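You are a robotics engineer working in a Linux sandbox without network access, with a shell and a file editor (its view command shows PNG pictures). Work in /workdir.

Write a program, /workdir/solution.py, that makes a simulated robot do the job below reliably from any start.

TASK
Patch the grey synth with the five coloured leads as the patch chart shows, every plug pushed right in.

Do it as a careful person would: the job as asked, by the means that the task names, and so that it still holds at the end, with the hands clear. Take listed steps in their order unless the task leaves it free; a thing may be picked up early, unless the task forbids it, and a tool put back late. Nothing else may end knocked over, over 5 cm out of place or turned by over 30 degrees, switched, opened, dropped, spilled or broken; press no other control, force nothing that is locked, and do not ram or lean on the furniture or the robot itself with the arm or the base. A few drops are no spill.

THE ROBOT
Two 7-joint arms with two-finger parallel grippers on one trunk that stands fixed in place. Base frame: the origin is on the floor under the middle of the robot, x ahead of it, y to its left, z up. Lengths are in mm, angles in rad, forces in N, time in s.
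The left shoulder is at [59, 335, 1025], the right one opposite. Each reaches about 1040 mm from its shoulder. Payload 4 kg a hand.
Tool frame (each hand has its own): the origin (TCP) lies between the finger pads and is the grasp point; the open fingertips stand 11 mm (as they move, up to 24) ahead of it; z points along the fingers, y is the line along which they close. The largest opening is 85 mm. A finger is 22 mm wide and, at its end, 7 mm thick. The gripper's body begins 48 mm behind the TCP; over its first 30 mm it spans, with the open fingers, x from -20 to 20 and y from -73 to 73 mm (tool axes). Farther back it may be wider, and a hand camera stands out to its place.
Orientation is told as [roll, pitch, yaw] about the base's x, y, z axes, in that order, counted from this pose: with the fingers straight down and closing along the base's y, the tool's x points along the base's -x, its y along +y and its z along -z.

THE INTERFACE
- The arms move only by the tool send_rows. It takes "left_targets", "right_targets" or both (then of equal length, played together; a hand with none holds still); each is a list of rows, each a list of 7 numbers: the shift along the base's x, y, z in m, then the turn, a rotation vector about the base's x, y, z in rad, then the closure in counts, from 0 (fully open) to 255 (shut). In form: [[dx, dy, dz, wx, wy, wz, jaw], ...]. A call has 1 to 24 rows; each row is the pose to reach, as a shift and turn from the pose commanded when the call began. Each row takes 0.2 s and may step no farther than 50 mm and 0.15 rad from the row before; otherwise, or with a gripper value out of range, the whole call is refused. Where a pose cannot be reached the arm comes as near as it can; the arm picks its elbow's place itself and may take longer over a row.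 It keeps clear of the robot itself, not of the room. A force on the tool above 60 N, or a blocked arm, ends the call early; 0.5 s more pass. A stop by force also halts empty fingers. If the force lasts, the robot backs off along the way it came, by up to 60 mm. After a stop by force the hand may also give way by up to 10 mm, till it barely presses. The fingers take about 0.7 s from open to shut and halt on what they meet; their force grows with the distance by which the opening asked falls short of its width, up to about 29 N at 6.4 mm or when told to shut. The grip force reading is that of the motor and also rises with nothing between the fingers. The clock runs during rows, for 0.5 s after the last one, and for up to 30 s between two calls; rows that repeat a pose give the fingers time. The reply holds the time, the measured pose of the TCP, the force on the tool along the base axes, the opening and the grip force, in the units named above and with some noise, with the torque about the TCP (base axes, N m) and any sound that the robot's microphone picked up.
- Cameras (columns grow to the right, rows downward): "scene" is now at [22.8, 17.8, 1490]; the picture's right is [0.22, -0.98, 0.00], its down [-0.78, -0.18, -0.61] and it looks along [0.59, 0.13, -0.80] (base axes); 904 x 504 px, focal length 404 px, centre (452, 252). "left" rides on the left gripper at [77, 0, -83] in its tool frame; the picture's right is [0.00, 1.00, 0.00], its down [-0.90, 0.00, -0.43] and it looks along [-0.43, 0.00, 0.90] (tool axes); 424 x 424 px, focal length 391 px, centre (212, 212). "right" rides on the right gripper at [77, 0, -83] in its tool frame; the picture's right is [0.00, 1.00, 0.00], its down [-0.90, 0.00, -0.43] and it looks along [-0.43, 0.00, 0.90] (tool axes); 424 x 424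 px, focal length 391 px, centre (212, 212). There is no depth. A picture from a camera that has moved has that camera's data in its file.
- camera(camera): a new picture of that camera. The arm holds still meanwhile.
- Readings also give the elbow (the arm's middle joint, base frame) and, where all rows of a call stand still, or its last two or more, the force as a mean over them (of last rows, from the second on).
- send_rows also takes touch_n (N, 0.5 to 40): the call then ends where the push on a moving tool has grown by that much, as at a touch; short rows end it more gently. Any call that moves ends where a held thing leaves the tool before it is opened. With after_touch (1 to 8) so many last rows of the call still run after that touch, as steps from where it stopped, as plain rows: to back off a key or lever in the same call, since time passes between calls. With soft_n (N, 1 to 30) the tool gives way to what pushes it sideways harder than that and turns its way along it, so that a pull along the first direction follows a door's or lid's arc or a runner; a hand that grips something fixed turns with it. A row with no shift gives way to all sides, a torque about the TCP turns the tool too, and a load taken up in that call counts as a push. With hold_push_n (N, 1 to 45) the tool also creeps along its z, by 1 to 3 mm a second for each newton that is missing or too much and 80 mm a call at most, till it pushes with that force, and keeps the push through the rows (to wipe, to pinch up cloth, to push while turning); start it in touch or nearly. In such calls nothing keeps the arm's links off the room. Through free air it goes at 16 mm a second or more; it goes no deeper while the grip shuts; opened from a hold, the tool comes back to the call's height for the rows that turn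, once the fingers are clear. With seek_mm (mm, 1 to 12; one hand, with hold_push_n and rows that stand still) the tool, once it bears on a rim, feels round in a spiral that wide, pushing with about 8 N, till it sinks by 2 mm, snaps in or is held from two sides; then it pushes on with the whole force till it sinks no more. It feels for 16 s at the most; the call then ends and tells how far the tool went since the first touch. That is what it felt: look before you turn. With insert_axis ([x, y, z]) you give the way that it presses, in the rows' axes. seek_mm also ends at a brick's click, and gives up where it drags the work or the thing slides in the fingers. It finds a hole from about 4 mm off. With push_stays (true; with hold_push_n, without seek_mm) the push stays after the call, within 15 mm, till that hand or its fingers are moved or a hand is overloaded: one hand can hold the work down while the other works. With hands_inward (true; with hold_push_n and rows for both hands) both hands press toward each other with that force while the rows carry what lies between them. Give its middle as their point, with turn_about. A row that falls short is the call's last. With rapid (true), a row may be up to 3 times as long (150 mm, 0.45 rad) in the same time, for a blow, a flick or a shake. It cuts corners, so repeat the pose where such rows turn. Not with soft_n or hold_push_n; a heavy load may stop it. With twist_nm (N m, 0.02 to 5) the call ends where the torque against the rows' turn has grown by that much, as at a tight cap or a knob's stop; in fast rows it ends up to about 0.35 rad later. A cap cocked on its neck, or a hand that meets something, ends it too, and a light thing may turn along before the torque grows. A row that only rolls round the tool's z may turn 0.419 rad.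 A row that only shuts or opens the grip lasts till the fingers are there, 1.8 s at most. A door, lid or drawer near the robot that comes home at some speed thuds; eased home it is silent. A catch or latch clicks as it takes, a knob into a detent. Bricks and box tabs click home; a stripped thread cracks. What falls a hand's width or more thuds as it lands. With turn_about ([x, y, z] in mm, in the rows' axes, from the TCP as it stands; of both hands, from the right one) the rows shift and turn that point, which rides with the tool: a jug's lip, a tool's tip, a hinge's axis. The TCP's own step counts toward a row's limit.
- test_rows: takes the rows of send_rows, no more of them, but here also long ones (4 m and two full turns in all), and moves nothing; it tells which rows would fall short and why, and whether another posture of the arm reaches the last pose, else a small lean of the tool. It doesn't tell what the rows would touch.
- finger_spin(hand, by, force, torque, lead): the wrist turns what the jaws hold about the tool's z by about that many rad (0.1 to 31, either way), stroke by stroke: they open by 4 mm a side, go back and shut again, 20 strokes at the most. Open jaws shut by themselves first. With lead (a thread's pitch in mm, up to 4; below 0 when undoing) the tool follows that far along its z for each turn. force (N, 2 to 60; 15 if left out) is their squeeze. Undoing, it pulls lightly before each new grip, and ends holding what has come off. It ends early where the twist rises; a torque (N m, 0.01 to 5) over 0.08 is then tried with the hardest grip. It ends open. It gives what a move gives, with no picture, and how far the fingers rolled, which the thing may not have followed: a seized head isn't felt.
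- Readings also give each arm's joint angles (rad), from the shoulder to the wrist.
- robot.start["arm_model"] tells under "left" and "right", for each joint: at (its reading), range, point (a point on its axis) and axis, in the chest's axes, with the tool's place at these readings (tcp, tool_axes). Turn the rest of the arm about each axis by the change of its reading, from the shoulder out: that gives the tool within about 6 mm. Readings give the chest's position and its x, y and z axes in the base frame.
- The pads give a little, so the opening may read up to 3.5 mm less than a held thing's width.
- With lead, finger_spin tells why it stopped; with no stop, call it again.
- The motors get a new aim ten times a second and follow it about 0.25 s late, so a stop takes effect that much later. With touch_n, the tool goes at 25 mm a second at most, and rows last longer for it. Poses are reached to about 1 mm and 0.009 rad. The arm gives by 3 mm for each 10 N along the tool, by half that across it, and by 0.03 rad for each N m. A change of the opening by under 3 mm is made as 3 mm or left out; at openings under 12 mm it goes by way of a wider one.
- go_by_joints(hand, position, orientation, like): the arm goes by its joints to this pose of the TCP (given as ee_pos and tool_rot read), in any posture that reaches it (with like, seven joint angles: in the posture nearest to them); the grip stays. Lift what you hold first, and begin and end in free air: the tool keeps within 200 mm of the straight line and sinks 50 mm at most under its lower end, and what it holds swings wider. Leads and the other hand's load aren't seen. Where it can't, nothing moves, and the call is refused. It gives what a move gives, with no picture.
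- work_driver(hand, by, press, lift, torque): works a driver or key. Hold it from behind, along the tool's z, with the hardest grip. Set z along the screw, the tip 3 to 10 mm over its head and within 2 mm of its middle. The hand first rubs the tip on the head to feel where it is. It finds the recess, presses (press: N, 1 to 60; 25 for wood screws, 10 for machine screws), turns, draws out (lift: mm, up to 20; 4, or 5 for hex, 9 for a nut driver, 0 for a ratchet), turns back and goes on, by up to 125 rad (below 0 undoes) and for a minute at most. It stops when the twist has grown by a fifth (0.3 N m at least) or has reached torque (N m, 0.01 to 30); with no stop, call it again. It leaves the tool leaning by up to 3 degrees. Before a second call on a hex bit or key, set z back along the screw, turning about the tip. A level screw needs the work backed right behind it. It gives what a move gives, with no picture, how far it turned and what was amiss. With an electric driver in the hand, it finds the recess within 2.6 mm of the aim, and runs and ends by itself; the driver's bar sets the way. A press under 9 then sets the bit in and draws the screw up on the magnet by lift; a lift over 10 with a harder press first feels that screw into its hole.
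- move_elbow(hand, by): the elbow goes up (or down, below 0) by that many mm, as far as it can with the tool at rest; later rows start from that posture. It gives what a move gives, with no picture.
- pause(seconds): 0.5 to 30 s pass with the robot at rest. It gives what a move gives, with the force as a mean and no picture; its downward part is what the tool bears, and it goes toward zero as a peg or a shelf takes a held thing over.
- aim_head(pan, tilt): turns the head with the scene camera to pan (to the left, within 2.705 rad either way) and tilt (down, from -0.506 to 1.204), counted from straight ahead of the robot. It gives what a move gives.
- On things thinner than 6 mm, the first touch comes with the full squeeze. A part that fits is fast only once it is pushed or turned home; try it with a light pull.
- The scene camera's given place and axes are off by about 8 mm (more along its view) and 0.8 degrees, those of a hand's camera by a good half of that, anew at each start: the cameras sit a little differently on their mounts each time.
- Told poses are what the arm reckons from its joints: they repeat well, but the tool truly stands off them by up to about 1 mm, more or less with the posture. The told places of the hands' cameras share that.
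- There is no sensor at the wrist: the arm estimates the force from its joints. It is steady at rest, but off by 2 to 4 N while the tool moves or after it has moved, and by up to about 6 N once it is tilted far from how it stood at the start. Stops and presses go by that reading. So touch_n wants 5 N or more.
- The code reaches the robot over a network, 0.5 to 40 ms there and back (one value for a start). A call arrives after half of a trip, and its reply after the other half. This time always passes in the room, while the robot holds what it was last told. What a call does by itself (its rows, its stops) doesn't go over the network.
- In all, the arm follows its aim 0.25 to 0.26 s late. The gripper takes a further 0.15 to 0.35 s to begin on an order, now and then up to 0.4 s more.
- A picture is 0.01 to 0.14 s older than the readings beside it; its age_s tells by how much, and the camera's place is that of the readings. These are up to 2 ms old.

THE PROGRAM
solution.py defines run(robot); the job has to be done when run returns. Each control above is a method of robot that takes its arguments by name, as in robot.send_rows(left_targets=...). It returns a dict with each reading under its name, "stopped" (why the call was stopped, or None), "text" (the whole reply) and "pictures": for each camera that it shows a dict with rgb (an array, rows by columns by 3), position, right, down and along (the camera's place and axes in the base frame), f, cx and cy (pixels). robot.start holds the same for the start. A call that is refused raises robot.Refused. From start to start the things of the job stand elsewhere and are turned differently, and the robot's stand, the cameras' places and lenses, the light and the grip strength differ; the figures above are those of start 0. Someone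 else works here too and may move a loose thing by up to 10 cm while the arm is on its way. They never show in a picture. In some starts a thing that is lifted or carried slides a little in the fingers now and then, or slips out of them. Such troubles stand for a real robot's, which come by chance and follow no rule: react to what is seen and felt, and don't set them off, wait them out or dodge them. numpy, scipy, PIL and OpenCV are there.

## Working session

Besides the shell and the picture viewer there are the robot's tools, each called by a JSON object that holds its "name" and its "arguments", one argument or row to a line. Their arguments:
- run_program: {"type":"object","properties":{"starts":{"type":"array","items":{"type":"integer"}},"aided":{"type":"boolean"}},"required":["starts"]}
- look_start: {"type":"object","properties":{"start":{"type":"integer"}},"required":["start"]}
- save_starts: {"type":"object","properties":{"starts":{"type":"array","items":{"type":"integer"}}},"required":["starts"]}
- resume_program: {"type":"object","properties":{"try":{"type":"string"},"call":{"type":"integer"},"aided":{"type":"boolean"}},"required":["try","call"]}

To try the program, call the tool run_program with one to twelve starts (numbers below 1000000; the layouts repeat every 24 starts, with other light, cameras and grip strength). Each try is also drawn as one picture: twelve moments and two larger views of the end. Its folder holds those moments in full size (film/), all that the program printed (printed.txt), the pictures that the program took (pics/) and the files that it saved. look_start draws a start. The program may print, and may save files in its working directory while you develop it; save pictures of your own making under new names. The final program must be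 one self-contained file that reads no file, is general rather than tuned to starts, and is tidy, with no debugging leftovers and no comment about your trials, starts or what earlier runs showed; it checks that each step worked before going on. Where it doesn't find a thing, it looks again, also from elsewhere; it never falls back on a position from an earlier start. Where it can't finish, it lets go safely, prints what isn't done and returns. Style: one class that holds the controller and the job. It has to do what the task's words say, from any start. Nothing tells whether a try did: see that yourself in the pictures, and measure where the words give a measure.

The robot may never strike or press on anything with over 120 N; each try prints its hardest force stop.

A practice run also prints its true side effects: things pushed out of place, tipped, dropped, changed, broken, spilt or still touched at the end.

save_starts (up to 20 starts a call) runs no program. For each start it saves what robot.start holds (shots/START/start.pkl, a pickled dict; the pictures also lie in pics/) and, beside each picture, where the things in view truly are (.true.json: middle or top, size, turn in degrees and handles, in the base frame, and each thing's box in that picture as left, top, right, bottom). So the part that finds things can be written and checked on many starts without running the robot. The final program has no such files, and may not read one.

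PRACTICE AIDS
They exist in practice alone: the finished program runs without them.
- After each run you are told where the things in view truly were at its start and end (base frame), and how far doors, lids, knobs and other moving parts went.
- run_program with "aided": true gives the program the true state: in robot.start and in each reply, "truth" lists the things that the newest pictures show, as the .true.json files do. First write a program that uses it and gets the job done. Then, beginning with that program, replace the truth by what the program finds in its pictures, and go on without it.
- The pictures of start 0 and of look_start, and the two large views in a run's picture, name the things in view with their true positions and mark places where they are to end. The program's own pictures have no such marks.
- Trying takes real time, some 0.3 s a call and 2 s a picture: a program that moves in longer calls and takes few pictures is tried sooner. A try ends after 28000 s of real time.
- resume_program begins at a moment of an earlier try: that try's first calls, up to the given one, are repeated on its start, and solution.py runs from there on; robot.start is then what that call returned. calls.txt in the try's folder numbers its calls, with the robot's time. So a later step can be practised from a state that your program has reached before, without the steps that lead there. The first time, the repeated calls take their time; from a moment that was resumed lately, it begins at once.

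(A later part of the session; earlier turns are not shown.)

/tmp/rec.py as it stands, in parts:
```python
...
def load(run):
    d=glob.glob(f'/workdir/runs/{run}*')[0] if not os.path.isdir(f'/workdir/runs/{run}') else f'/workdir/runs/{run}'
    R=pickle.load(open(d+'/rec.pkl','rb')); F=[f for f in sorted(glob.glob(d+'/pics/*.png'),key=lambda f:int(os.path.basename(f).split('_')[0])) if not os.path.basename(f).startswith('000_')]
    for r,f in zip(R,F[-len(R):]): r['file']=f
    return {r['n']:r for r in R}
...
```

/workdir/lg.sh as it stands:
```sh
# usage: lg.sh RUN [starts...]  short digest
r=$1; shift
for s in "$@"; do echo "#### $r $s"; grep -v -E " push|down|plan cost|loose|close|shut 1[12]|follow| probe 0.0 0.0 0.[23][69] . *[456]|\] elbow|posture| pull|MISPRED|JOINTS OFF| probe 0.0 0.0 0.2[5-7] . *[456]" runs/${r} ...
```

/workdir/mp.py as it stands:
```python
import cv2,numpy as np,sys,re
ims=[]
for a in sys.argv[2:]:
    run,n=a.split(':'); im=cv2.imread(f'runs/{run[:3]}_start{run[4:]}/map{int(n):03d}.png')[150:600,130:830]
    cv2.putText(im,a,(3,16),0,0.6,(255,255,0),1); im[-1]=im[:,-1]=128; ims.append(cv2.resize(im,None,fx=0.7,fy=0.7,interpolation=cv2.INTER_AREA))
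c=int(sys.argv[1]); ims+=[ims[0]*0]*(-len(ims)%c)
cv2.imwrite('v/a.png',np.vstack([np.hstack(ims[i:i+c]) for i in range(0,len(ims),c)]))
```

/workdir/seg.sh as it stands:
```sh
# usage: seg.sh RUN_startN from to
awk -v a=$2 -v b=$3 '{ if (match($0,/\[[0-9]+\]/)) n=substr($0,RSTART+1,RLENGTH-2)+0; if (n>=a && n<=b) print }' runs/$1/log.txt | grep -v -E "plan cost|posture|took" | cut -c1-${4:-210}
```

```bash
cd /workdir && W=170 H=140 sh lg.sh 020 19 | grep -v " probe " ; W=170 H=140 sh lg.sh 020 2 | grep -v " probe "; ls runs/020_start4/map*; ls runs/020_start8/map* | head -14;  ls runs/020_start19/map*; cat rec.py inhand.py
```

```text
#### 020 19
[22] panel [600.79 102.3 -0.03] [-1.58 0.14 -3.2 0. -0.01 0.01] 43 wall 492 edge 339 
[30] == blue 3 (269, -62, -13) room 38 L[200. 105.]
[65] == blue 11 (161, 185, -89) room 21 
[96] == green 10 (-213, 24, -27) room 37 L[218. 105.]
[133] == green 5 (175, 188, -91) room 36 
[164] == yellow 4 (106, 49, 9) room 23 L[-105. 105.]
[198] == yellow 7 (-98, 186, 92) room 12 
[230] == red 9 (-137, 84, -19) room 35 L[-222. 105.]
[267] == red 0 (-181, 188, 95) room 100 
[297] == white lay []
[300] pinch at (6, 180, 14) (31, 203, 92)
[307] pinch 1.9
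[307] lane [ -0. 150. 340.] [-260. 150. 14.]
[310] stalled [-1. 0.5 3.2] 0.4
 [311] ['heard: thud']
[321] == white 13 (16, 191, -83) room 49 L[-71. 105.]
[359] == white lay [13]
 [369] ['heard: pop']
[374] lane [ -0. 150. 340.] [-260. 150. 14.]
[390] inspect b3:-0.7 b11:-0.5 g10:-0.6 g5:-0.9 y4:-0.8 y7:-0.7 r9:-0.4 r0:-0.7
[397] == white 13 (-27, 216, -99) room 72 L[-71. 105.]
[531] inspect b3:-0.8 b11:-0.8 g10:-0.8 g5:-1.0 y4:-1.1 y7:-0.5 r9:-0.5 r0:-0.5
[538] == white 13 (-46, 192, -94) room 20 L[-70. 105.]
[574] == white 6 (-21, 188, 116) room 31 
[607] inspect b3:-0.8 b11:-0.7 g10:-0.7 g5:-1.1 y4:-1.0 y7:-0.6 r9:-0.5 r0:-0.5 w13:-3.6 w6:2.9
[610] end 1214.3 real 1129 elbow -103 10
#### 020 2
[4] NOT ARRIVED [ 520. 200. 1010. -3.14 0. -0. ] [ 480.8 307.4 1015.4 -3.14 0. -0. ] [ 0.52 0.33 0.64 1.62 -0.2 1.26 -2.98] [183.9, 266.9, 1422.0]
[23] panel [693.72 59.81 0.25] [-3.41 -0.49 6.59 0.01 -0. 0.01] 41 wall 492 edge 394 
[30] == white 13 (-99, 88, -30) room 34 L[-11. 135.]
[74] == white 6 (16, 213, 105) room 30 
[105] == green 5 (-248, -75, -10) room 36 L[-142. 75.]
[140] == green 10 (-107, 163, 83) room 31 
[170] == blue lay []
[172] pinch at (95, 193, -8) (92, 213, -2)
[179] pinch 2.8
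[179] lane [150. 150. 340.] [-110. 150. 14.]
[195] == blue 11 (68, 175, -77) room 31 L[-147. 105.]
[230] == blue 3 (-137, 165, 66) room 21 
[261] == yellow lay []
[263] pinch at (-76, 199, -32) (-86, 215, -32)
[270] pinch 2.8
[270] lane [120. 180. 340.] [-140. 180. 14.]
[275] stalled [ 1. -0.6 -0.2] 0.5
[286] == yellow lay []
[289] pinch at (-88, 209, -56) (-61, 191, -62)
[296] pinch 2.8
[296] lane [120. 180. 340.] [-140. 180. 14.]
[299] stalled [2. 1.5 1.3] 0.5
 [300] ['heard: thud, thud']
[309] == yellow lay []
[316] == yellow 4 (88, 161, -21) room 21 L[-151. 105.]
[350] == yellow 7 (-85, 173, 113) room 76 
[381] == red 9 (-152, 111, -25) room 37 L[-222. 75.]
[418] == red 0 (-196, 161, 83) room 100 
[450] inspect w13:-3.0 w6:3.2 g5:-1.1 g10:-0.9 b11:-0.8 b3:-1.0 y4:-1.2 y7:-0.6 r9:-0.8 r0:-1.1
[453] end 964.8 real 826 elbow -88 10
runs/020_start4/map029.png
runs/020_start4/map063.png
runs/020_start4/map096.png
runs/020_start4/map133.png
runs/020_start4/map163.png
runs/020_start4/map198.png
runs/020_start4/map231.png
runs/020_start4/map268.png
runs/020_start4/map298.png
runs/020_start4/map322.png
runs/020_start4/map357.png
runs/020_start4/map394.png
runs/020_start4/map431.png
runs/020_start4/map468.png
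runs/020_start4/map502.png
runs/020_start4/map539.png
runs/020_start4/map562.png
runs/020_start4/map587.png
runs/020_start4/map622.png
runs/020_start4/map701.png
runs/020_start8/map030.png
runs/020_start8/map063.png
runs/020_start8/map096.png
runs/020_start8/map132.png
runs/020_start8/map163.png
runs/020_start8/map185.png
runs/020_start8/map220.png
runs/020_start8/map264.png
runs/020_start8/map300.png
runs/020_start8/map330.png
runs/020_start8/map353.png
runs/020_start8/map389.png
runs/020_start8/map426.png
runs/020_start8/map433.png
runs/020_start19/map030.png
runs/020_start19/map065.png
runs/020_start19/map096.png
runs/020_start19/map133.png
runs/020_start19/map164.png
runs/020_start19/map198.png
runs/020_start19/map230.png
runs/020_start19/map267.png
runs/020_start19/map297.png
runs/020_start19/map321.png
runs/020_start19/map359.png
runs/020_start19/map397.png
runs/020_start19/map538.png
runs/020_start19/map574.png
import pickle,glob,cv2,numpy as np,sys,os
from types import SimpleNamespace
def load(run):
    d=glob.glob(f'/workdir/runs/{run}*')[0] if not os.path.isdir(f'/workdir/runs/{run}') else f'/workdir/runs/{run}'
    R=pickle.load(open(d+'/rec.pkl','rb')); F=[f for f in sorted(glob.glob(d+'/pics/*.png'),key=lambda f:int(os.path.basename(f).split('_')[0])) if not os.path.basename(f).startswith('000_')]
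    for r,f in zip(R,F[-len(R):]): r['file']=f
    return {r['n']:r for r in R}
def patcher(r):
    import solution
    pic=dict(r['pic'],rgb=cv2.imread(r['file'])[...,::-1])
    p=solution.Patcher(SimpleNamespace(start=r['state'],camera=lambda camera:{'pictures':{camera:pic}}))
    p.panel,p.mount,p.filled=r['panel'],r['mount'],dict(r['filled'])
    p.wall,p.edge=r.get('wall') or 480,r.get('edge') or 395
    return p,p.look(r['cam'])
if __name__=='__main__':
    R=load(sys.argv[1])
    if len(sys.argv)==2: print(list(R)); sys.exit()
    cols,sc=int(sys.argv[2]),float(sys.argv[3]); ims=[]
    for n in map(int,sys.argv[4:]):
        n=max(k for k in R if k<=n); im=cv2.resize(cv2.imread(R[n]['file']),None,fx=sc,fy=sc,interpolation=cv2.INTER_AREA if sc<1 else cv2.INTER_CUBIC)
        im=np.clip(im*1.25,0,255).astype(np.uint8)
        cv2.putText(im,str(n),(4,14),0,0.5,(0,255,255),1); ims.append(im)
    H=max(i.shape[0] for i in ims); W=max(i.shape[1] for i in ims); m=np.zeros(((len(ims)+cols-1)//cols*H,cols*W,3),np.uint8)
    for k,i in enumerate(ims): m[k//cols*H:k//cols*H+i.shape[0],k%cols*W:k%cols*W+i.shape[1]]=i
    cv2.imwrite('/workdir/v/a.png',m)
import sys,pickle,numpy as np
from scipy.spatial.transform import Rotation
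np.set_printoptions(precision=1,suppress=True,linewidth=200,legacy='1.25')
for run in sys.argv[1:]:
    R=pickle.load(open('runs/%s/rec.pkl'%run,'rb')); print(run)
    for r in R:
        if r.get('jaw')==255 and r['truth']:
            s=r['state']; p=np.array(s['left_ee_pos']); A=Rotation.from_euler('xyz',s['left_tool_rot']).as_matrix()*[-1,1,-1]
            tilt=np.degrees(np.arccos(-A[2,2]))
            for t in r['truth']:
                if 'plug' in t['name'] and np.linalg.norm(t['centre']-p)<35:
                    print('  ',r['n'],t['name'],A.T@(t['centre']-p),'yaw %.1f'%(t['yaw']-np.degrees(r['panel'][2])),'tilt',t.get('tilt'),'hand %.1f'%tilt,'F',s['left_gripper_force'])
```

```bash
cd /workdir && python3 mp.py 3 020_4:298 020_4:322 020_4:357 020_4:394 020_4:431 020_4:502 020_4:562 020_4:587 020_4:622 020_8:330 020_8:353 020_8:389 && python3 inhand.py 020_start4 020_start19 | grep -E "white|start"
```

```text
020_start4
   339 white plug [ 1.3 -0.9 21.7] yaw 89.1 tilt 99 hand 24.1 F 36.6
   413 white plug [-0.5 -0.5 21.1] yaw 93.0 tilt 100 hand 24.0 F 36.9
   485 white plug [ 0.5 -0.  22.1] yaw 97.9 tilt 99 hand 24.2 F 36.5
   604 white plug [ 1.6 -0.4 21.6] yaw 88.9 tilt 99 hand 23.9 F 37.1
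   632 white plug [ 1.2 -0.6 19.2] yaw 100.0 tilt 81 hand 23.9 F 36.9
   671 white plug [ 1.5 -0.2 19.2] yaw 100.0 tilt 81 hand 24.0 F 36.3
   713 white plug [ 2.2 -0.3 18.3] yaw 107.0 tilt 81 hand 24.0 F 36.8
   757 white plug [ 1.6 -0.7 18.1] yaw 107.0 tilt 81 hand 24.0 F 36.6
020_start19
   339 white plug [ 1.5  0.5 21.3] yaw -81.9 tilt 100 hand 24.1 F 41.3
   415 white plug [ 1.8 -0.3 18.9] yaw 95.1 tilt 105 hand 24.3 F 41.2
   555 white plug [ 0.5  0.3 21.3] yaw 130.2 tilt 98 hand 24.2 F 40.8
   586 white plug [ 1.7 -0.5 20.7] yaw -91.9 tilt 100 hand 24.1 F 40.9
```

View /workdir/v/a.png

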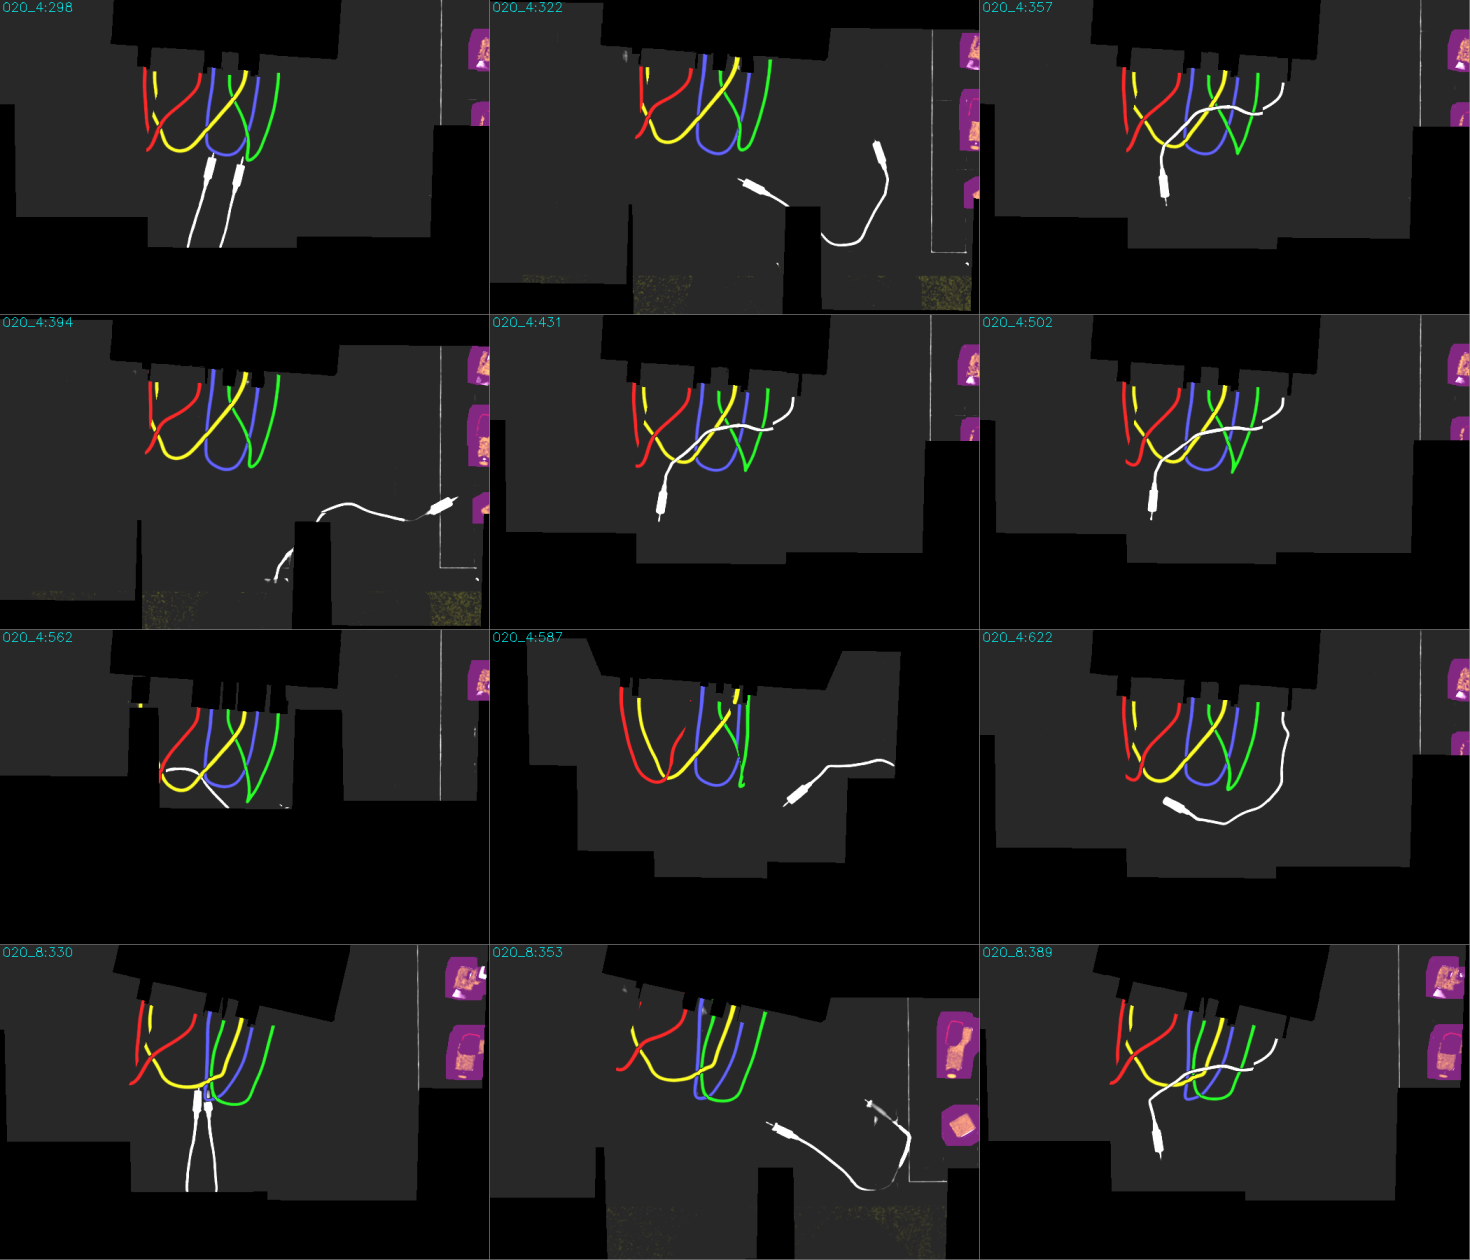

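```bash
cd /workdir && sh seg.sh 020_start19 397 560 | cut -c1-120; python3 -c "
import pickle,numpy as np
s=pickle.load(open('shots/0/start.pkl','rb')); print(np.array(s['arm_model']['left']['range']))
R=pickle.load(open('runs/020_start19/rec.pkl','rb'))
for r in R:
    if 395<r['n']<560:
        print(r['n'],[(t['name'],np.round(t['centre'],1).tolist(),t.get('yaw'),t.get('tilt')) for t in r['truth'] if 'white plug' in t['name']])
"; python3 rec.py 020_start19 3 1.2 399 415 540
```

```text
[397] loose W(-266, 146, 18) W(-27, 216, -99)
[397] == white 13 (-27, 216, -99) room 72 landing [-71. 105. 360.]
[400] close [((-266, 146, 18), 0.9, 5), ((-27, 217, -99), 1.0, 74)] 1
[405] down [-0.23  0.12  0.36 -0.    0.    0.  ] [ 0.8  1.1 -0.8]
[407] shut 11.8
[415]    follow 3 0.06 [0.66 0.28 0.06]
[419]  probe 0.0 0.0 0.26 [1.46 0.1  0.89] [-10.6   1.4   3.8] roll 0.0
[423]  probe 0.0 2.0 0.26 [ 1.64 -1.46  1.76] [-8.8  0.5  3. ] roll 0.0
[428]  probe -1.8 1.0 0.26 [ 1.68 -2.16  0.69] [-10.    1.5   2.7] roll 0.0
[433]  probe 1.8 1.0 0.26 [1.74 0.78 0.82] [-11.2   4.1   2.7] roll 0.0
[438]  probe -1.8 -1.0 0.26 [ 1.63 -2.16 -0.58] [-12.3   1.6   4.6] roll 0.0
[442]  probe 1.8 -1.0 0.26 [ 1.69  1.14 -0.61] [-6.3  2.6  2.8] roll 0.0
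[447]  probe 0.0 -2.0 0.26 [ 1.77 -0.4  -0.93] [-8.4  1.8  2.3] roll 0.0
[452]  probe -1.8 3.0 0.26 [ 1.43 -2.28  2.62] [-9.2  1.8  4. ] roll 0.0
[457]  probe 1.8 3.0 0.26 [1.78 0.73 3.66] [-9.1  2.   3.3] roll 0.0
[462]  probe 0.0 4.0 0.26 [ 1.74 -0.33  3.56] [-9.1 -0.2  1.8] roll 0.0
[467]  probe -3.6 0.0 0.26 [ 1.65 -4.67 -0.58] [-10.4   2.3   3.5] roll 0.0
[472]  probe 3.6 0.0 0.26 [1.79 3.7  0.06] [-6.8  2.6  3.3] roll 0.0
[477]  probe -1.8 -3.0 0.26 [ 1.43 -2.58 -2.78] [-6.9  3.4  3.1] roll 0.0
[482]  probe 1.8 -3.0 0.26 [ 1.41  1.55 -2.94] [-10.   -0.2   2.9] roll 0.0
[487]  probe -3.6 2.0 0.26 [ 1.65 -4.32  1.42] [-8.   3.   4.9] roll 0.0
[492]  probe 3.6 2.0 0.26 [1.63 2.61 2.43] [-7.5  2.5  2.6] roll 0.0
[495]  probe -3.6 -2.0 0.26 [ 1.46 -4.95 -2.15] [-10.7   4.9   3.7] roll 0.0
[500]  probe 3.6 -2.0 0.26 [ 1.6   2.27 -1.18] [-9.5  2.4  4.4] roll 0.0
[505]  probe 0.0 -4.0 0.26 [ 1.57 -0.88 -3.57] [-7.6  1.2  1.3] roll 0.0
[510]  probe -1.8 5.0 0.26 [ 1.68 -2.29  4.39] [-9.3  1.3  1.7] roll 0.0
   [514] elbow [230.9, 143.0, 1360.8] [230.9, 143.0, 1360.8] [ 0.   0.1 -0.1] 
   [516] elbow [298.0, 417.0, 1360.9] [234.0, 294.0, 1405.9] [-0.4  0.1 -0.9] 
[531]    follow 8 0.19 [-0.65 -0.4  -0.24]
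[531] inspect b3:-0.8 b11:-0.8 g10:-0.8 g5:-1.0 y4:-1.1 y7:-0.5 r9:-0.5 r0:-0.5
[538] loose W(-46, 192, -94) W(-25, 219, -86)
[538] == white 13 (-46, 192, -94) room 20 landing [-70. 105. 360.]
[540] close [((-47, 192, -93), 1.0, 20), ((-25, 220, -86), 1.0, 23)] 1
[545] down [-0.53 -0.34 -0.24  0.    0.   -0.  ] [-0.6 -1.   2.4]
[547] shut 11.5
[555]    follow 3 0.11 [0.62 0.68 0.12]
[[-3.05433  3.05433]
 [-2.19911  2.19911]
 [-3.05433  3.05433]
 [ 0.03491  2.53073]
 [-3.05433  3.05433]
 [-2.04204  2.04204]
 [-3.05433  3.05433]]
397 [('white plug', [386.0, 139.0, 737.0], -10.0, 94), ('white plug', [464.0, 374.0, 736.0], -82.0, 90)]
400 [('white plug', [386.0, 139.0, 737.0], -10.0, 94), ('white plug', [464.0, 374.0, 736.0], -82.0, 90)]
415 [('white plug', [513.0, -17.0, 834.0], 93.0, 105), ('white plug', [370.0, 161.0, 736.0], -138.0, 90)]
525 [('white plug', [384.0, 138.0, 736.0], 2.0, 90), ('white plug', [412.0, 158.0, 736.0], -6.0, 90)]
528 [('white plug', [384.0, 138.0, 736.0], 2.0, 90), ('white plug', [412.0, 158.0, 736.0], -6.0, 90)]
531 [('white plug', [384.0, 138.0, 736.0], 2.0, 90), ('white plug', [412.0, 158.0, 736.0], -6.0, 90)]
533 [('white plug', [384.0, 138.0, 736.0], 2.0, 90), ('white plug', [412.0, 158.0, 736.0], -6.0, 90)]
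535 [('white plug', [384.0, 138.0, 736.0], 2.0, 90), ('white plug', [412.0, 158.0, 736.0], -6.0, 90)]
538 [('white plug', [384.0, 138.0, 736.0], 2.0, 90), ('white plug', [412.0, 158.0, 736.0], -6.0, 90)]
540 [('white plug', [384.0, 138.0, 736.0], 2.0, 90), ('white plug', [412.0, 158.0, 736.0], -6.0, 90)]
555 [('white plug', [413.0, 131.0, 736.0], 17.0, 90), ('white plug', [513.0, -18.0, 831.0], 128.0, 98)]
```

View /workdir/v/a.png

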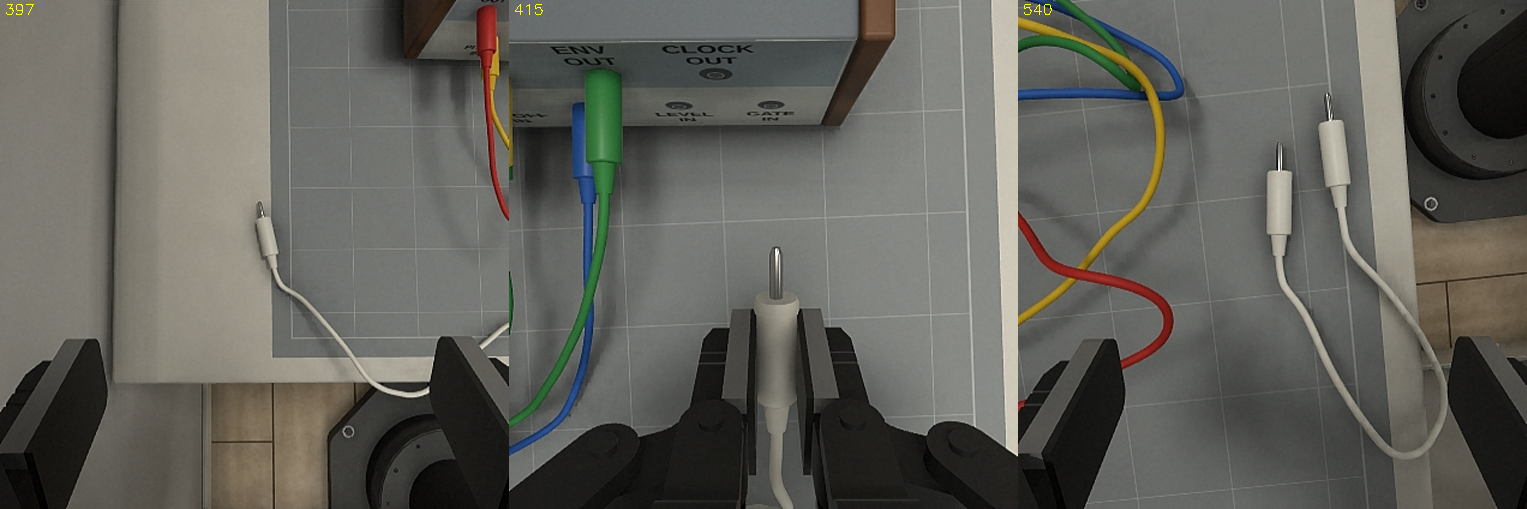

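```bash
cd /workdir && W=210 H=140 sh lg.sh 020 16 | grep -v " probe " | sed -n 8,40p; grep -B1 -h "pinch [0-9]" runs/020_*/log.txt runs/018_*/log.txt | grep -v "^--" | cut -c1-110; cat pushes2.py; python3 pushes2.py 020 | tail -30 | cut -c1-200
```

```text
[168] == blue 11 (219, 85, 32) room 28 L[242. 105.]
[208] == blue 3 (213, 182, -92) room 84 
[240] == yellow 7 (200, -12, 30) room 35 L[89. 105.]
[277] == yellow 4 (74, 183, -95) room 35 
[309] == red 9 (-67, 77, -30) room 20 L[-223. 105.]
 [321] stopped in row 6 (left hand): TOUCH
[321] NOT ARRIVED [ 510.89 194.26 1090. 0. 0. 0.5 ] [548.21 196.37 884.91 -0.37 0. 0.32] [ 0.49 0.37 0.35 2. -0.38 0.5 0.49] [198.8, 262.0, 1416.0]
[321] stalled [ 1.2 -1.6 -1.5] 11.9
[333] == red 9 (-64, 72, -26) room 26 L[-223. 105.]
 [345] stopped in row 6 (left hand): TOUCH
[345] NOT ARRIVED [ 510.93 192.82 1090. 0. 0. 0.5 ] [553.18 193.39 886.3 -0.33 0. 0.33] [ 0.52 0.38 0.36 1.98 -0.37 0.5 0.43] [199.0, 257.0, 1415.0]
[345] stalled [ 2.9 -1.9 -3.7] 11.9
[357] == red lay []
[359] pinch at (-98, 182, -20) (-93, 164, -14)
[366] pinch 2.9
[366] lane [ 60. 150. 340.] [320. 150. 14.]
[381] == red 9 (248, 98, 62) room 80 L[-223. 105.]
[423] == red 0 (-216, 177, 102) room 100 
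[457] inspect w13:-0.5 w6:4.5 g10:-0.4 g5:-0.9 b11:-0.6 b3:-0.8 y7:0.5 y4:-0.3 r9:-0.5 r0:-0.3
[460] end 946.1 real 852 elbow -74 10
[238] down [ 0.6  -1.2  -0.1  -0.    0.01 -0.  ] [ 0.8 -0.2  1.3]
[240] pinch 2.9
[307] down [ 0.3  0.3  0.1  0.  -0.  -0. ] [-0.8  1.   1.3]
[309] pinch 2.8
[364] down [ 0.1  0.8 -0.2 -0.   0.   0. ] [-2.   1.   1.2]
[366] pinch 2.9
[235] down [ 0.3 -0.4 -0.2 -0.  -0.   0. ] [0.9 1.1 2.2]
[237] pinch 2.7
[305] down [-0.2  0.   0.   0.   0.   0. ] [-1.   0.3  1.1]
[307] pinch 1.9
[177] down [ 0.2  -0.3   0.2   0.01 -0.    0.  ] [-0.9 -0.2  2.1]
[179] pinch 2.8
[268] down [ 0.   0.6  0.   0.   0.  -0. ] [1.4 0.7 1.1]
[270] pinch 2.8
[294] down [-0.1 -0.4  0.3 -0.   0.  -0. ] [-0.6  1.6  1.3]
[296] pinch 2.8
[299] down [ 0.8  0.4 -0.1 -0.   0.  -0. ] [-0.7  0.1  0.1]
[301] pinch 2.9
[267] down [-0.2   0.1  -0.2   0.01  0.   -0.  ] [ 0.6  0.  -0.6]
[269] pinch 2.9
[291] down [-0.4 -0.6  0.3  0.   0.  -0. ] [-2.7 -0.6  0.8]
[293] pinch 2.9
[306] down [ 0.4  0.3  0.5  0.  -0.  -0. ] [0.6 2.3 3.4]
[308] pinch 2.8
[544] down [ 0.1 -0.3  0.6 -0.   0.   0. ] [2.7 0.4 1.2]
[546] pinch 2.0
[570] down [-0.2  0.2  0.5  0.  -0.  -0. ] [0.3 0.7 0.8]
[572] pinch 2.5
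[168] down [ 0.1 -0.1 -0.1 -0.   0.  -0. ] [ 0.  -0.7  0.2]
[170] pinch 1.9
[337] down [-0.8   0.6   0.   -0.01  0.    0.  ] [-0.5  0.2  0.4]
[339] pinch 2.9
[278] down [ 0.1  -0.3   0.    0.   -0.   -0.01] [0.3 0.2 1.3]
[280] pinch 2.9
[329]    NOT ARRIVED [478.   467.   774.3    0.21   0.     0.  ] [465.6  345.   895.8    0.16   0.03   0.38] [
[329] pinch 13.3
[340]    NOT ARRIVED [458.   463.   774.3    0.21   0.     0.  ] [421.9  348.9  887.4    0.17   0.02   0.36] [
[340] pinch 14.0
[351]    NOT ARRIVED [496.   471.   774.3    0.31   0.     0.  ] [486.6  365.3  875.8    0.26   0.03   0.36] [
[351] pinch 13.3
[362]    NOT ARRIVED [386.   415.   774.3   -1.26   0.     0.  ] [441.7  284.6  880.9   -0.02   0.02   0.35] [
[362] pinch 14.0
[387] down [-0.3 -0.1  0.2  0.  -0.  -0. ] [0.7 0.5 1.4]
[389] pinch 2.5
[430] down [ 0.1 -0.1  0.1  0.  -0.   0. ] [ 0.6 -0.7  1.5]
[432] pinch 2.5
[456]    NOT ARRIVED [368.   465.   774.3   -0.63   0.     0.  ] [386.9  465.7  863.6   -0.1    0.     0.16] [
[456] pinch 13.7
[484] down [ 0.1  -0.4  -0.2   0.01  0.   -0.  ] [0.6 0.3 2.1]
[486] pinch 2.5
[543] down [-0.8  -0.4  -0.2   0.01  0.    0.01] [-0.2 -1.1  2.3]
[545] pinch 7.6
[561]    NOT ARRIVED [568.  453.  774.3  -0.    0.    0. ] [492.1  291.1  904.5    0.     0.02   0.4 ] [-2.99 
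[561] pinch 14.0
[582]    NOT ARRIVED [598.   391.   774.3   -1.15   0.     0.  ] [589.3  375.4  855.9    0.65   0.01   0.27] [
[582] pinch 14.0
[593]    NOT ARRIVED [598.   391.   774.3   -1.15   0.     0.  ] [594.7  361.8  855.6    0.37   0.02   0.35] [
[593] pinch 13.3
[604]    NOT ARRIVED [662.   439.   774.3    1.99   0.     0.  ] [674.9  398.8  856.4    1.9   -0.     0.29] [
[604] pinch 13.7
[615]    NOT ARRIVED [596.   401.   774.3   -1.36   0.     0.  ] [521.7  288.3  879.7   -0.05   0.05   0.35] [
[615] pinch 13.7
[636]    NOT ARRIVED [626.  471.  774.3   0.1   0.    0. ] [564.1  302.2  911.8    0.07   0.02   0.41] [-3.02 
[636] pinch 13.3
[647]    NOT ARRIVED [570.  453.  774.3   0.1   0.    0. ] [520.1  354.6  882.1    0.25   0.02   0.38] [-3.05 
[647] pinch 13.7
[658]    NOT ARRIVED [570.  453.  774.3   0.1   0.    0. ] [553.3  302.8  886.2    0.08   0.01   0.4 ] [-3.05 
[658] pinch 13.7
[670]    NOT ARRIVED [622.  469.  774.3   0.1   0.    0. ] [648.6  428.6  857.5    1.63  -0.01   0.29] [-3.06 
[670] pinch 14.0
[681]    NOT ARRIVED [596.   399.   774.3   -1.36   0.     0.  ] [535.5  272.6  911.2   -0.01   0.04   0.33] [
[681] pinch 13.7
[693]    NOT ARRIVED [598.   391.   774.3   -1.15   0.     0.  ] [593.   375.   856.5    0.69   0.01   0.26] [
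[693] pinch 13.7
[704]    NOT ARRIVED [621.34 376.86 776.34   0.21   0.     0.26] [586.3  331.2  865.4    0.19   0.02   0.36] [
[704] pinch 13.7
[715]    NOT ARRIVED [621.36 376.79 776.34   0.31   0.     0.26] [596.6  363.7  854.9    0.41   0.01   0.34] [
[715] pinch 14.0
[726]    NOT ARRIVED [664.   433.   774.3    1.88   0.     0.  ] [674.6  398.7  856.3    1.88  -0.     0.29] [
[726] pinch 14.4
[127] down [ 0.1 -0.4  0.2  0.  -0.   0. ] [0.7 0.  1. ]
[129] pinch 2.3
[234]    NOT ARRIVED [ 424.   -149.    774.3     0.73    0.      0.  ] [439.1   66.1  919.8    0.38  -0.     0
[234] pinch 13.3
[251]    NOT ARRIVED [ 452.   -129.    774.3     0.63    0.      0.  ] [573.8  -55.6  949.6   -0.     0.     0
[251] pinch 13.6
[262]    NOT ARRIVED [ 486.   -107.    774.3     0.52    0.      0.  ] [450.8   44.2  875.9    0.28   0.     0
[262] pinch 13.9
[273]    NOT ARRIVED [ 442.   -135.    774.3     0.63    0.      0.  ] [444.2   57.   914.9    0.35   0.     0
[273] pinch 13.9
[284]    NOT ARRIVED [496.   -99.   774.3    0.52   0.     0.  ] [434.2   53.3  901.9    0.34   0.     0.41] [
[284] pinch 13.6
[295]    NOT ARRIVED [500.   -97.   774.3    0.52   0.     0.  ] [501.6   66.4  890.1    0.33  -0.     0.41] [
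[295] pinch 13.9
[306]    NOT ARRIVED [ 486.   -107.    774.3     0.52    0.      0.  ] [450.3   43.7  875.1    0.29   0.     0
[306] pinch 13.6
[317]    NOT ARRIVED [ 426.   -147.    774.3     0.73    0.      0.  ] [440.7   65.4  920.1    0.38   0.     0
[317] pinch 13.9
[334]    NOT ARRIVED [ 460.   -123.    774.3     0.52    0.      0.  ] [574.2  -53.5  949.8   -0.     0.     0
[334] pinch 13.6
[345]    NOT ARRIVED [508.   -93.   774.3    0.52   0.     0.  ] [462.4   47.   874.3    0.29   0.     0.43] [
[345] pinch 13.9
[356]    NOT ARRIVED [ 436.   -139.    774.3     0.63    0.      0.  ] [440.2   54.5  914.6    0.34   0.     0
[356] pinch 13.9
[367]    NOT ARRIVED [ 488.   -103.    774.3     0.42    0.      0.  ] [429.1   33.7  897.1    0.28   0.     0
[367] pinch 13.6
[378]    NOT ARRIVED [ 476.   -113.    774.3     0.63    0.      0.  ] [494.3   79.8  894.6    0.37  -0.     0
[378] pinch 13.3
[389]    NOT ARRIVED [504.   -95.   774.3    0.52   0.     0.  ] [459.    44.6  873.1    0.28   0.01   0.42] [
[389] pinch 13.3
[400]    NOT ARRIVED [ 422.   -151.    774.3     0.73    0.      0.  ] [438.4   65.   920.7    0.38  -0.     0
[400] pinch 13.6
[417]    NOT ARRIVED [ 464.   -121.    774.3     0.52    0.      0.  ] [574.2  -55.1  949.5    0.     0.     0
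[417] pinch 13.9
[428]    NOT ARRIVED [ 480.   -111.    774.3     0.52    0.      0.  ] [447.5   42.3  875.5    0.28   0.     0
[428] pinch 13.9
[439]    NOT ARRIVED [ 492.   -155.    774.3     0.63    0.      0.  ] [473.3   59.   918.     0.33   0.     0
[439] pinch 13.6
[456]    NOT ARRIVED [ 460.   -123.    774.3     0.52    0.      0.  ] [571.4  -54.9  949.4    0.    -0.     0
[456] pinch 13.9
[467]    NOT ARRIVED [502.   -97.   774.3    0.52   0.     0.  ] [458.9   46.1  875.5    0.29  -0.     0.42] [
[467] pinch 13.9
[478]    NOT ARRIVED [ 442.   -135.    774.3     0.63    0.      0.  ] [443.3   56.2  914.2    0.35   0.01   0
[478] pinch 13.6
[489]    NOT ARRIVED [500.   -97.   774.3    0.52   0.     0.  ] [437.1   53.8  902.1    0.34   0.     0.41] [
[489] pinch 13.6
[500]    NOT ARRIVED [508.   -93.   774.3    0.52   0.     0.  ] [505.8   66.2  889.2    0.33  -0.     0.41] [
[500] pinch 13.9
[511]    NOT ARRIVED [ 486.   -107.    774.3     0.52    0.      0.  ] [450.2   43.3  875.1    0.28  -0.     0
[511] pinch 13.6
[522]    NOT ARRIVED [ 426.   -147.    774.3     0.73    0.      0.  ] [438.7   64.2  919.7    0.38   0.01   0
[522] pinch 13.9
[533]    NOT ARRIVED [518.   -81.   774.3    0.52   0.     0.  ] [449.6   58.6  900.     0.34   0.     0.4 ] [
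[533] pinch 13.9
[544]    NOT ARRIVED [504.   -95.   774.3    0.52   0.     0.  ] [502.2   64.8  888.1    0.33   0.     0.42] [
[544] pinch 13.6
[555]    NOT ARRIVED [ 486.   -107.    774.3     0.52    0.      0.  ] [450.    43.1  874.8    0.29   0.     0
[555] pinch 13.6
[566]    NOT ARRIVED [ 442.   -135.    774.3     0.63    0.      0.  ] [444.8   55.7  914.8    0.34   0.     0
[566] pinch 13.9
[577]    NOT ARRIVED [500.   -97.   774.3    0.52   0.     0.  ] [436.2   53.6  901.5    0.34  -0.     0.41] [
[577] pinch 13.6
[588]    NOT ARRIVED [504.   -95.   774.3    0.52   0.     0.  ] [503.5   66.8  889.8    0.33   0.     0.41] [
[588] pinch 13.6
[599]    NOT ARRIVED [ 486.   -107.    774.3     0.52    0.      0.  ] [450.4   43.8  875.2    0.28   0.     0
[599] pinch 13.6
[98] down [-0.1 -0.2  0.3  0.   0.   0. ] [ 0.6 -0.4  0.8]
[100] pinch 2.8
[205] down [-0.4  0.1  0.1  0.   0.  -0. ] [ 0.1 -0.1  0.2]
[207] pinch 2.8
[259] down [ 0.8   0.2   0.1  -0.   -0.    0.01] [0.  0.4 1.8]
[261] pinch 2.8
[285] down [-0.2  -0.4   0.2   0.01 -0.   -0.  ] [0.3 0.8 1.2]
[287] pinch 3.2
[309] down [ 0.   0.3  0.3  0.  -0.   0. ] [ 1.  -0.9  1.2]
[311] pinch 2.8
[332] down [ 0.2  -0.3   2.6   0.01 -0.    0.  ] [-0.6  0.3  6.6]
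[332] pinch 13.6
[351] down [-0.3 -0.8  0.2  0.   0.  -0. ] [-1.5 -1.6  2.5]
[353] pinch 0.0
[376] down [-0.4 -0.2  0.2  0.  -0.   0. ] [0.4 0.5 1.9]
[378] pinch 2.8
[407] pinch at (-115, 111, 46) False
[407] pinch 85.1
[434] pinch at (-115, 111, 46) False
[434] pinch 85.1
[461] pinch at (-116, 108, 46) False
[461] pinch 85.1
[488] pinch at (-115, 111, 46) False
[488] pinch 85.1
[515] pinch at (-115, 111, 46) False
[515] pinch 85.1
[524] pinch at (-196, 129, -44) False
[524] pinch 85.1
[545] pinch at (-115, 111, 46) False
[545] pinch 85.1
[572] pinch at (-115, 111, 46) False
[572] pinch 85.1
[422] down [-0.3  0.1 -0.1 -0.  -0.  -0. ] [0.5 0.3 0.3]
[424] pinch 2.9
[269] down [ 0.1 -0.1  0.5 -0.   0.  -0. ] [-1.   0.6  1. ]
[271] pinch 2.8
[162] down [-0.8 -0.1  0.4  0.  -0.   0. ] [1.2 0.7 0.7]
[164] pinch 2.9
[417] down [ 0.1 -0.1  0.2 -0.  -0.   0. ] [-0.5 -1.1  0.5]
[419] pinch 1.9
[444] down [-0.4   0.1   0.1   0.    0.01 -0.  ] [-0.1 -0.4  0.6]
[446] pinch 2.9
[473] down [ 0.1  0.3 -0.2 -0.   0.   0. ] [ 0.5 -0.8  1. ]
[475] pinch 7.6
[716] down [-0.9  -0.5   0.1  -0.01 -0.    0.01] [ 0.8 -0.7  1.4]
[718] pinch 2.9
[882]    NOT ARRIVED [500.   230.   774.3   -0.94   0.     0.  ] [501.6  225.9  858.5   -0.96   0.02   0.  ] [
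[882] pinch 13.7
[940] down [-0.4 -0.6  0.5 -0.  -0.   0. ] [-0.5 -0.6 -0.1]
[942] pinch 2.9
[965] down [-0.1  0.2  0.  -0.  -0.   0. ] [-0.9 -0.2  1.4]
[967] pinch 6.0
[992]    NOT ARRIVED [457.   302.   774.3   -0.94   0.     0.  ] [644.9  429.9  989.9    0.     0.     0.52] [
[992] pinch 13.2
[1036]    NOT ARRIVED [483.   268.   774.3   -0.94   0.     0.  ] [629.4  340.7  951.5   -0.29   0.01   0.47] 
[1036] pinch 13.7
[290] down [ 0.  -0.4  0.3  0.   0.   0. ] [-0.4 -0.2 -0.1]
[292] pinch 2.1
import sys,re,glob
for f in sorted(glob.glob('runs/%s_start*/log.txt'%sys.argv[1])):
    if len(sys.argv)>2 and f.split('start')[1].split('/')[0] not in sys.argv[2:]: continue
    out=[];cur=None
    for l in open(f):
        m=re.search(r'== (\w+) (\d+)',l)
        if m: name=m[1][0]+m[2]; k=0
        m=re.search(r' probe (\S+) (\S+) (\S+) \[(.*?)\] \[(.*?)\]',l)
        if m:
            k+=1
            if k<=int(__import__('os').environ.get('K',1)): v=[float(x) for x in m[4].split()]; cur=[name+' %.1f,%.1f|'%(v[1],v[2])]; out.append(cur)
            else: cur=None
        m=re.search(r' push (\S+) \[(.*?)\] \[(.*?)\]',l)
        if m and cur is not None:
            v=[float(x) for x in m[2].split()];F=[float(x) for x in m[3].split()]
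            cur.append('%.1f:%.0f(%.0f)'%(v[0],(F[0]**2+F[1]**2)**.5,F[2]))
    print(f)
    for c in out[:11]: print('  ',' '.join(c))
   b11 1.6,-1.9| 8.9:7(-0) 14.5:11(-1)
   b3 2.4,-0.8| 9.2:7(-1) 14.7:7(-1)
   y4 2.1,-0.5| 8.5:8(2) 13.6:11(4)
   y7 3.0,-1.4| 9.5:5(-0) 15.8:6(1)
   r9 2.0,-2.5| 8.4:5(0) 14.5:7(-1)
   r0 2.9,-1.1| 9.6:5(-1) 11.9:14(1) 15.9:7(-0)
   w13 2.8,-0.4| 9.3:4(-0) 10.7:12(1) 15.1:6(2)
   w6 2.6,-0.9| 9.5:3(-0) 15.3:8(1)
runs/020_start4/log.txt
   b3 -0.7,-0.6| 8.7:9(2) 14.1:11(3)
   b11 -0.5,-0.0| 8.6:10(-0) 13.8:11(1)
   g10 -0.6,-0.5| 9.3:8(-1) 14.5:10(-0)
   g5 -0.6,-0.7| 8.5:8(0) 14.0:10(2)
   y4 -0.6,-0.6| 8.8:7(0) 14.6:7(-1)
   y7 -0.4,0.4| 8.8:6(0) 10.4:16(4) 15.1:8(-1)
   r9 -0.7,-0.4| 8.8:5(-0) 14.2:7(2)
   r0 -0.5,-0.5| 9.0:7(1) 14.8:9(-1)
   w13 -0.6,-0.1| 9.3:5(2) 15.2:7(2)
   w13 -0.6,-1.1| 9.1:4(-0) 14.8:4(-2)
   w13 -0.5,-0.5| 9.3:6(-3) 15.2:7(-2)
runs/020_start8/log.txt
   b3 1.0,-0.6| 9.1:7(-0) 14.8:8(-1)
   b11 0.9,-1.3| 9.2:6(-2) 11.3:13(0) 15.7:5(-2)
   g10 1.1,-0.3| 8.4:9(1) 14.0:12(1)
   g5 0.8,-0.8| 10.1:5(-1) 16.2:8(-1)
   y7 0.8,-0.7| 9.4:6(0) 15.0:7(1)
   y4 1.0,1.1| 7.0:10(3)
   r9 0.4,-0.6| 9.3:8(1) 15.0:10(1)
   r0 1.0,-0.6| 9.6:5(-0) 15.3:8(-2)
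   w13 1.3,-1.0| 9.1:5(-1) 15.2:8(-0)
```

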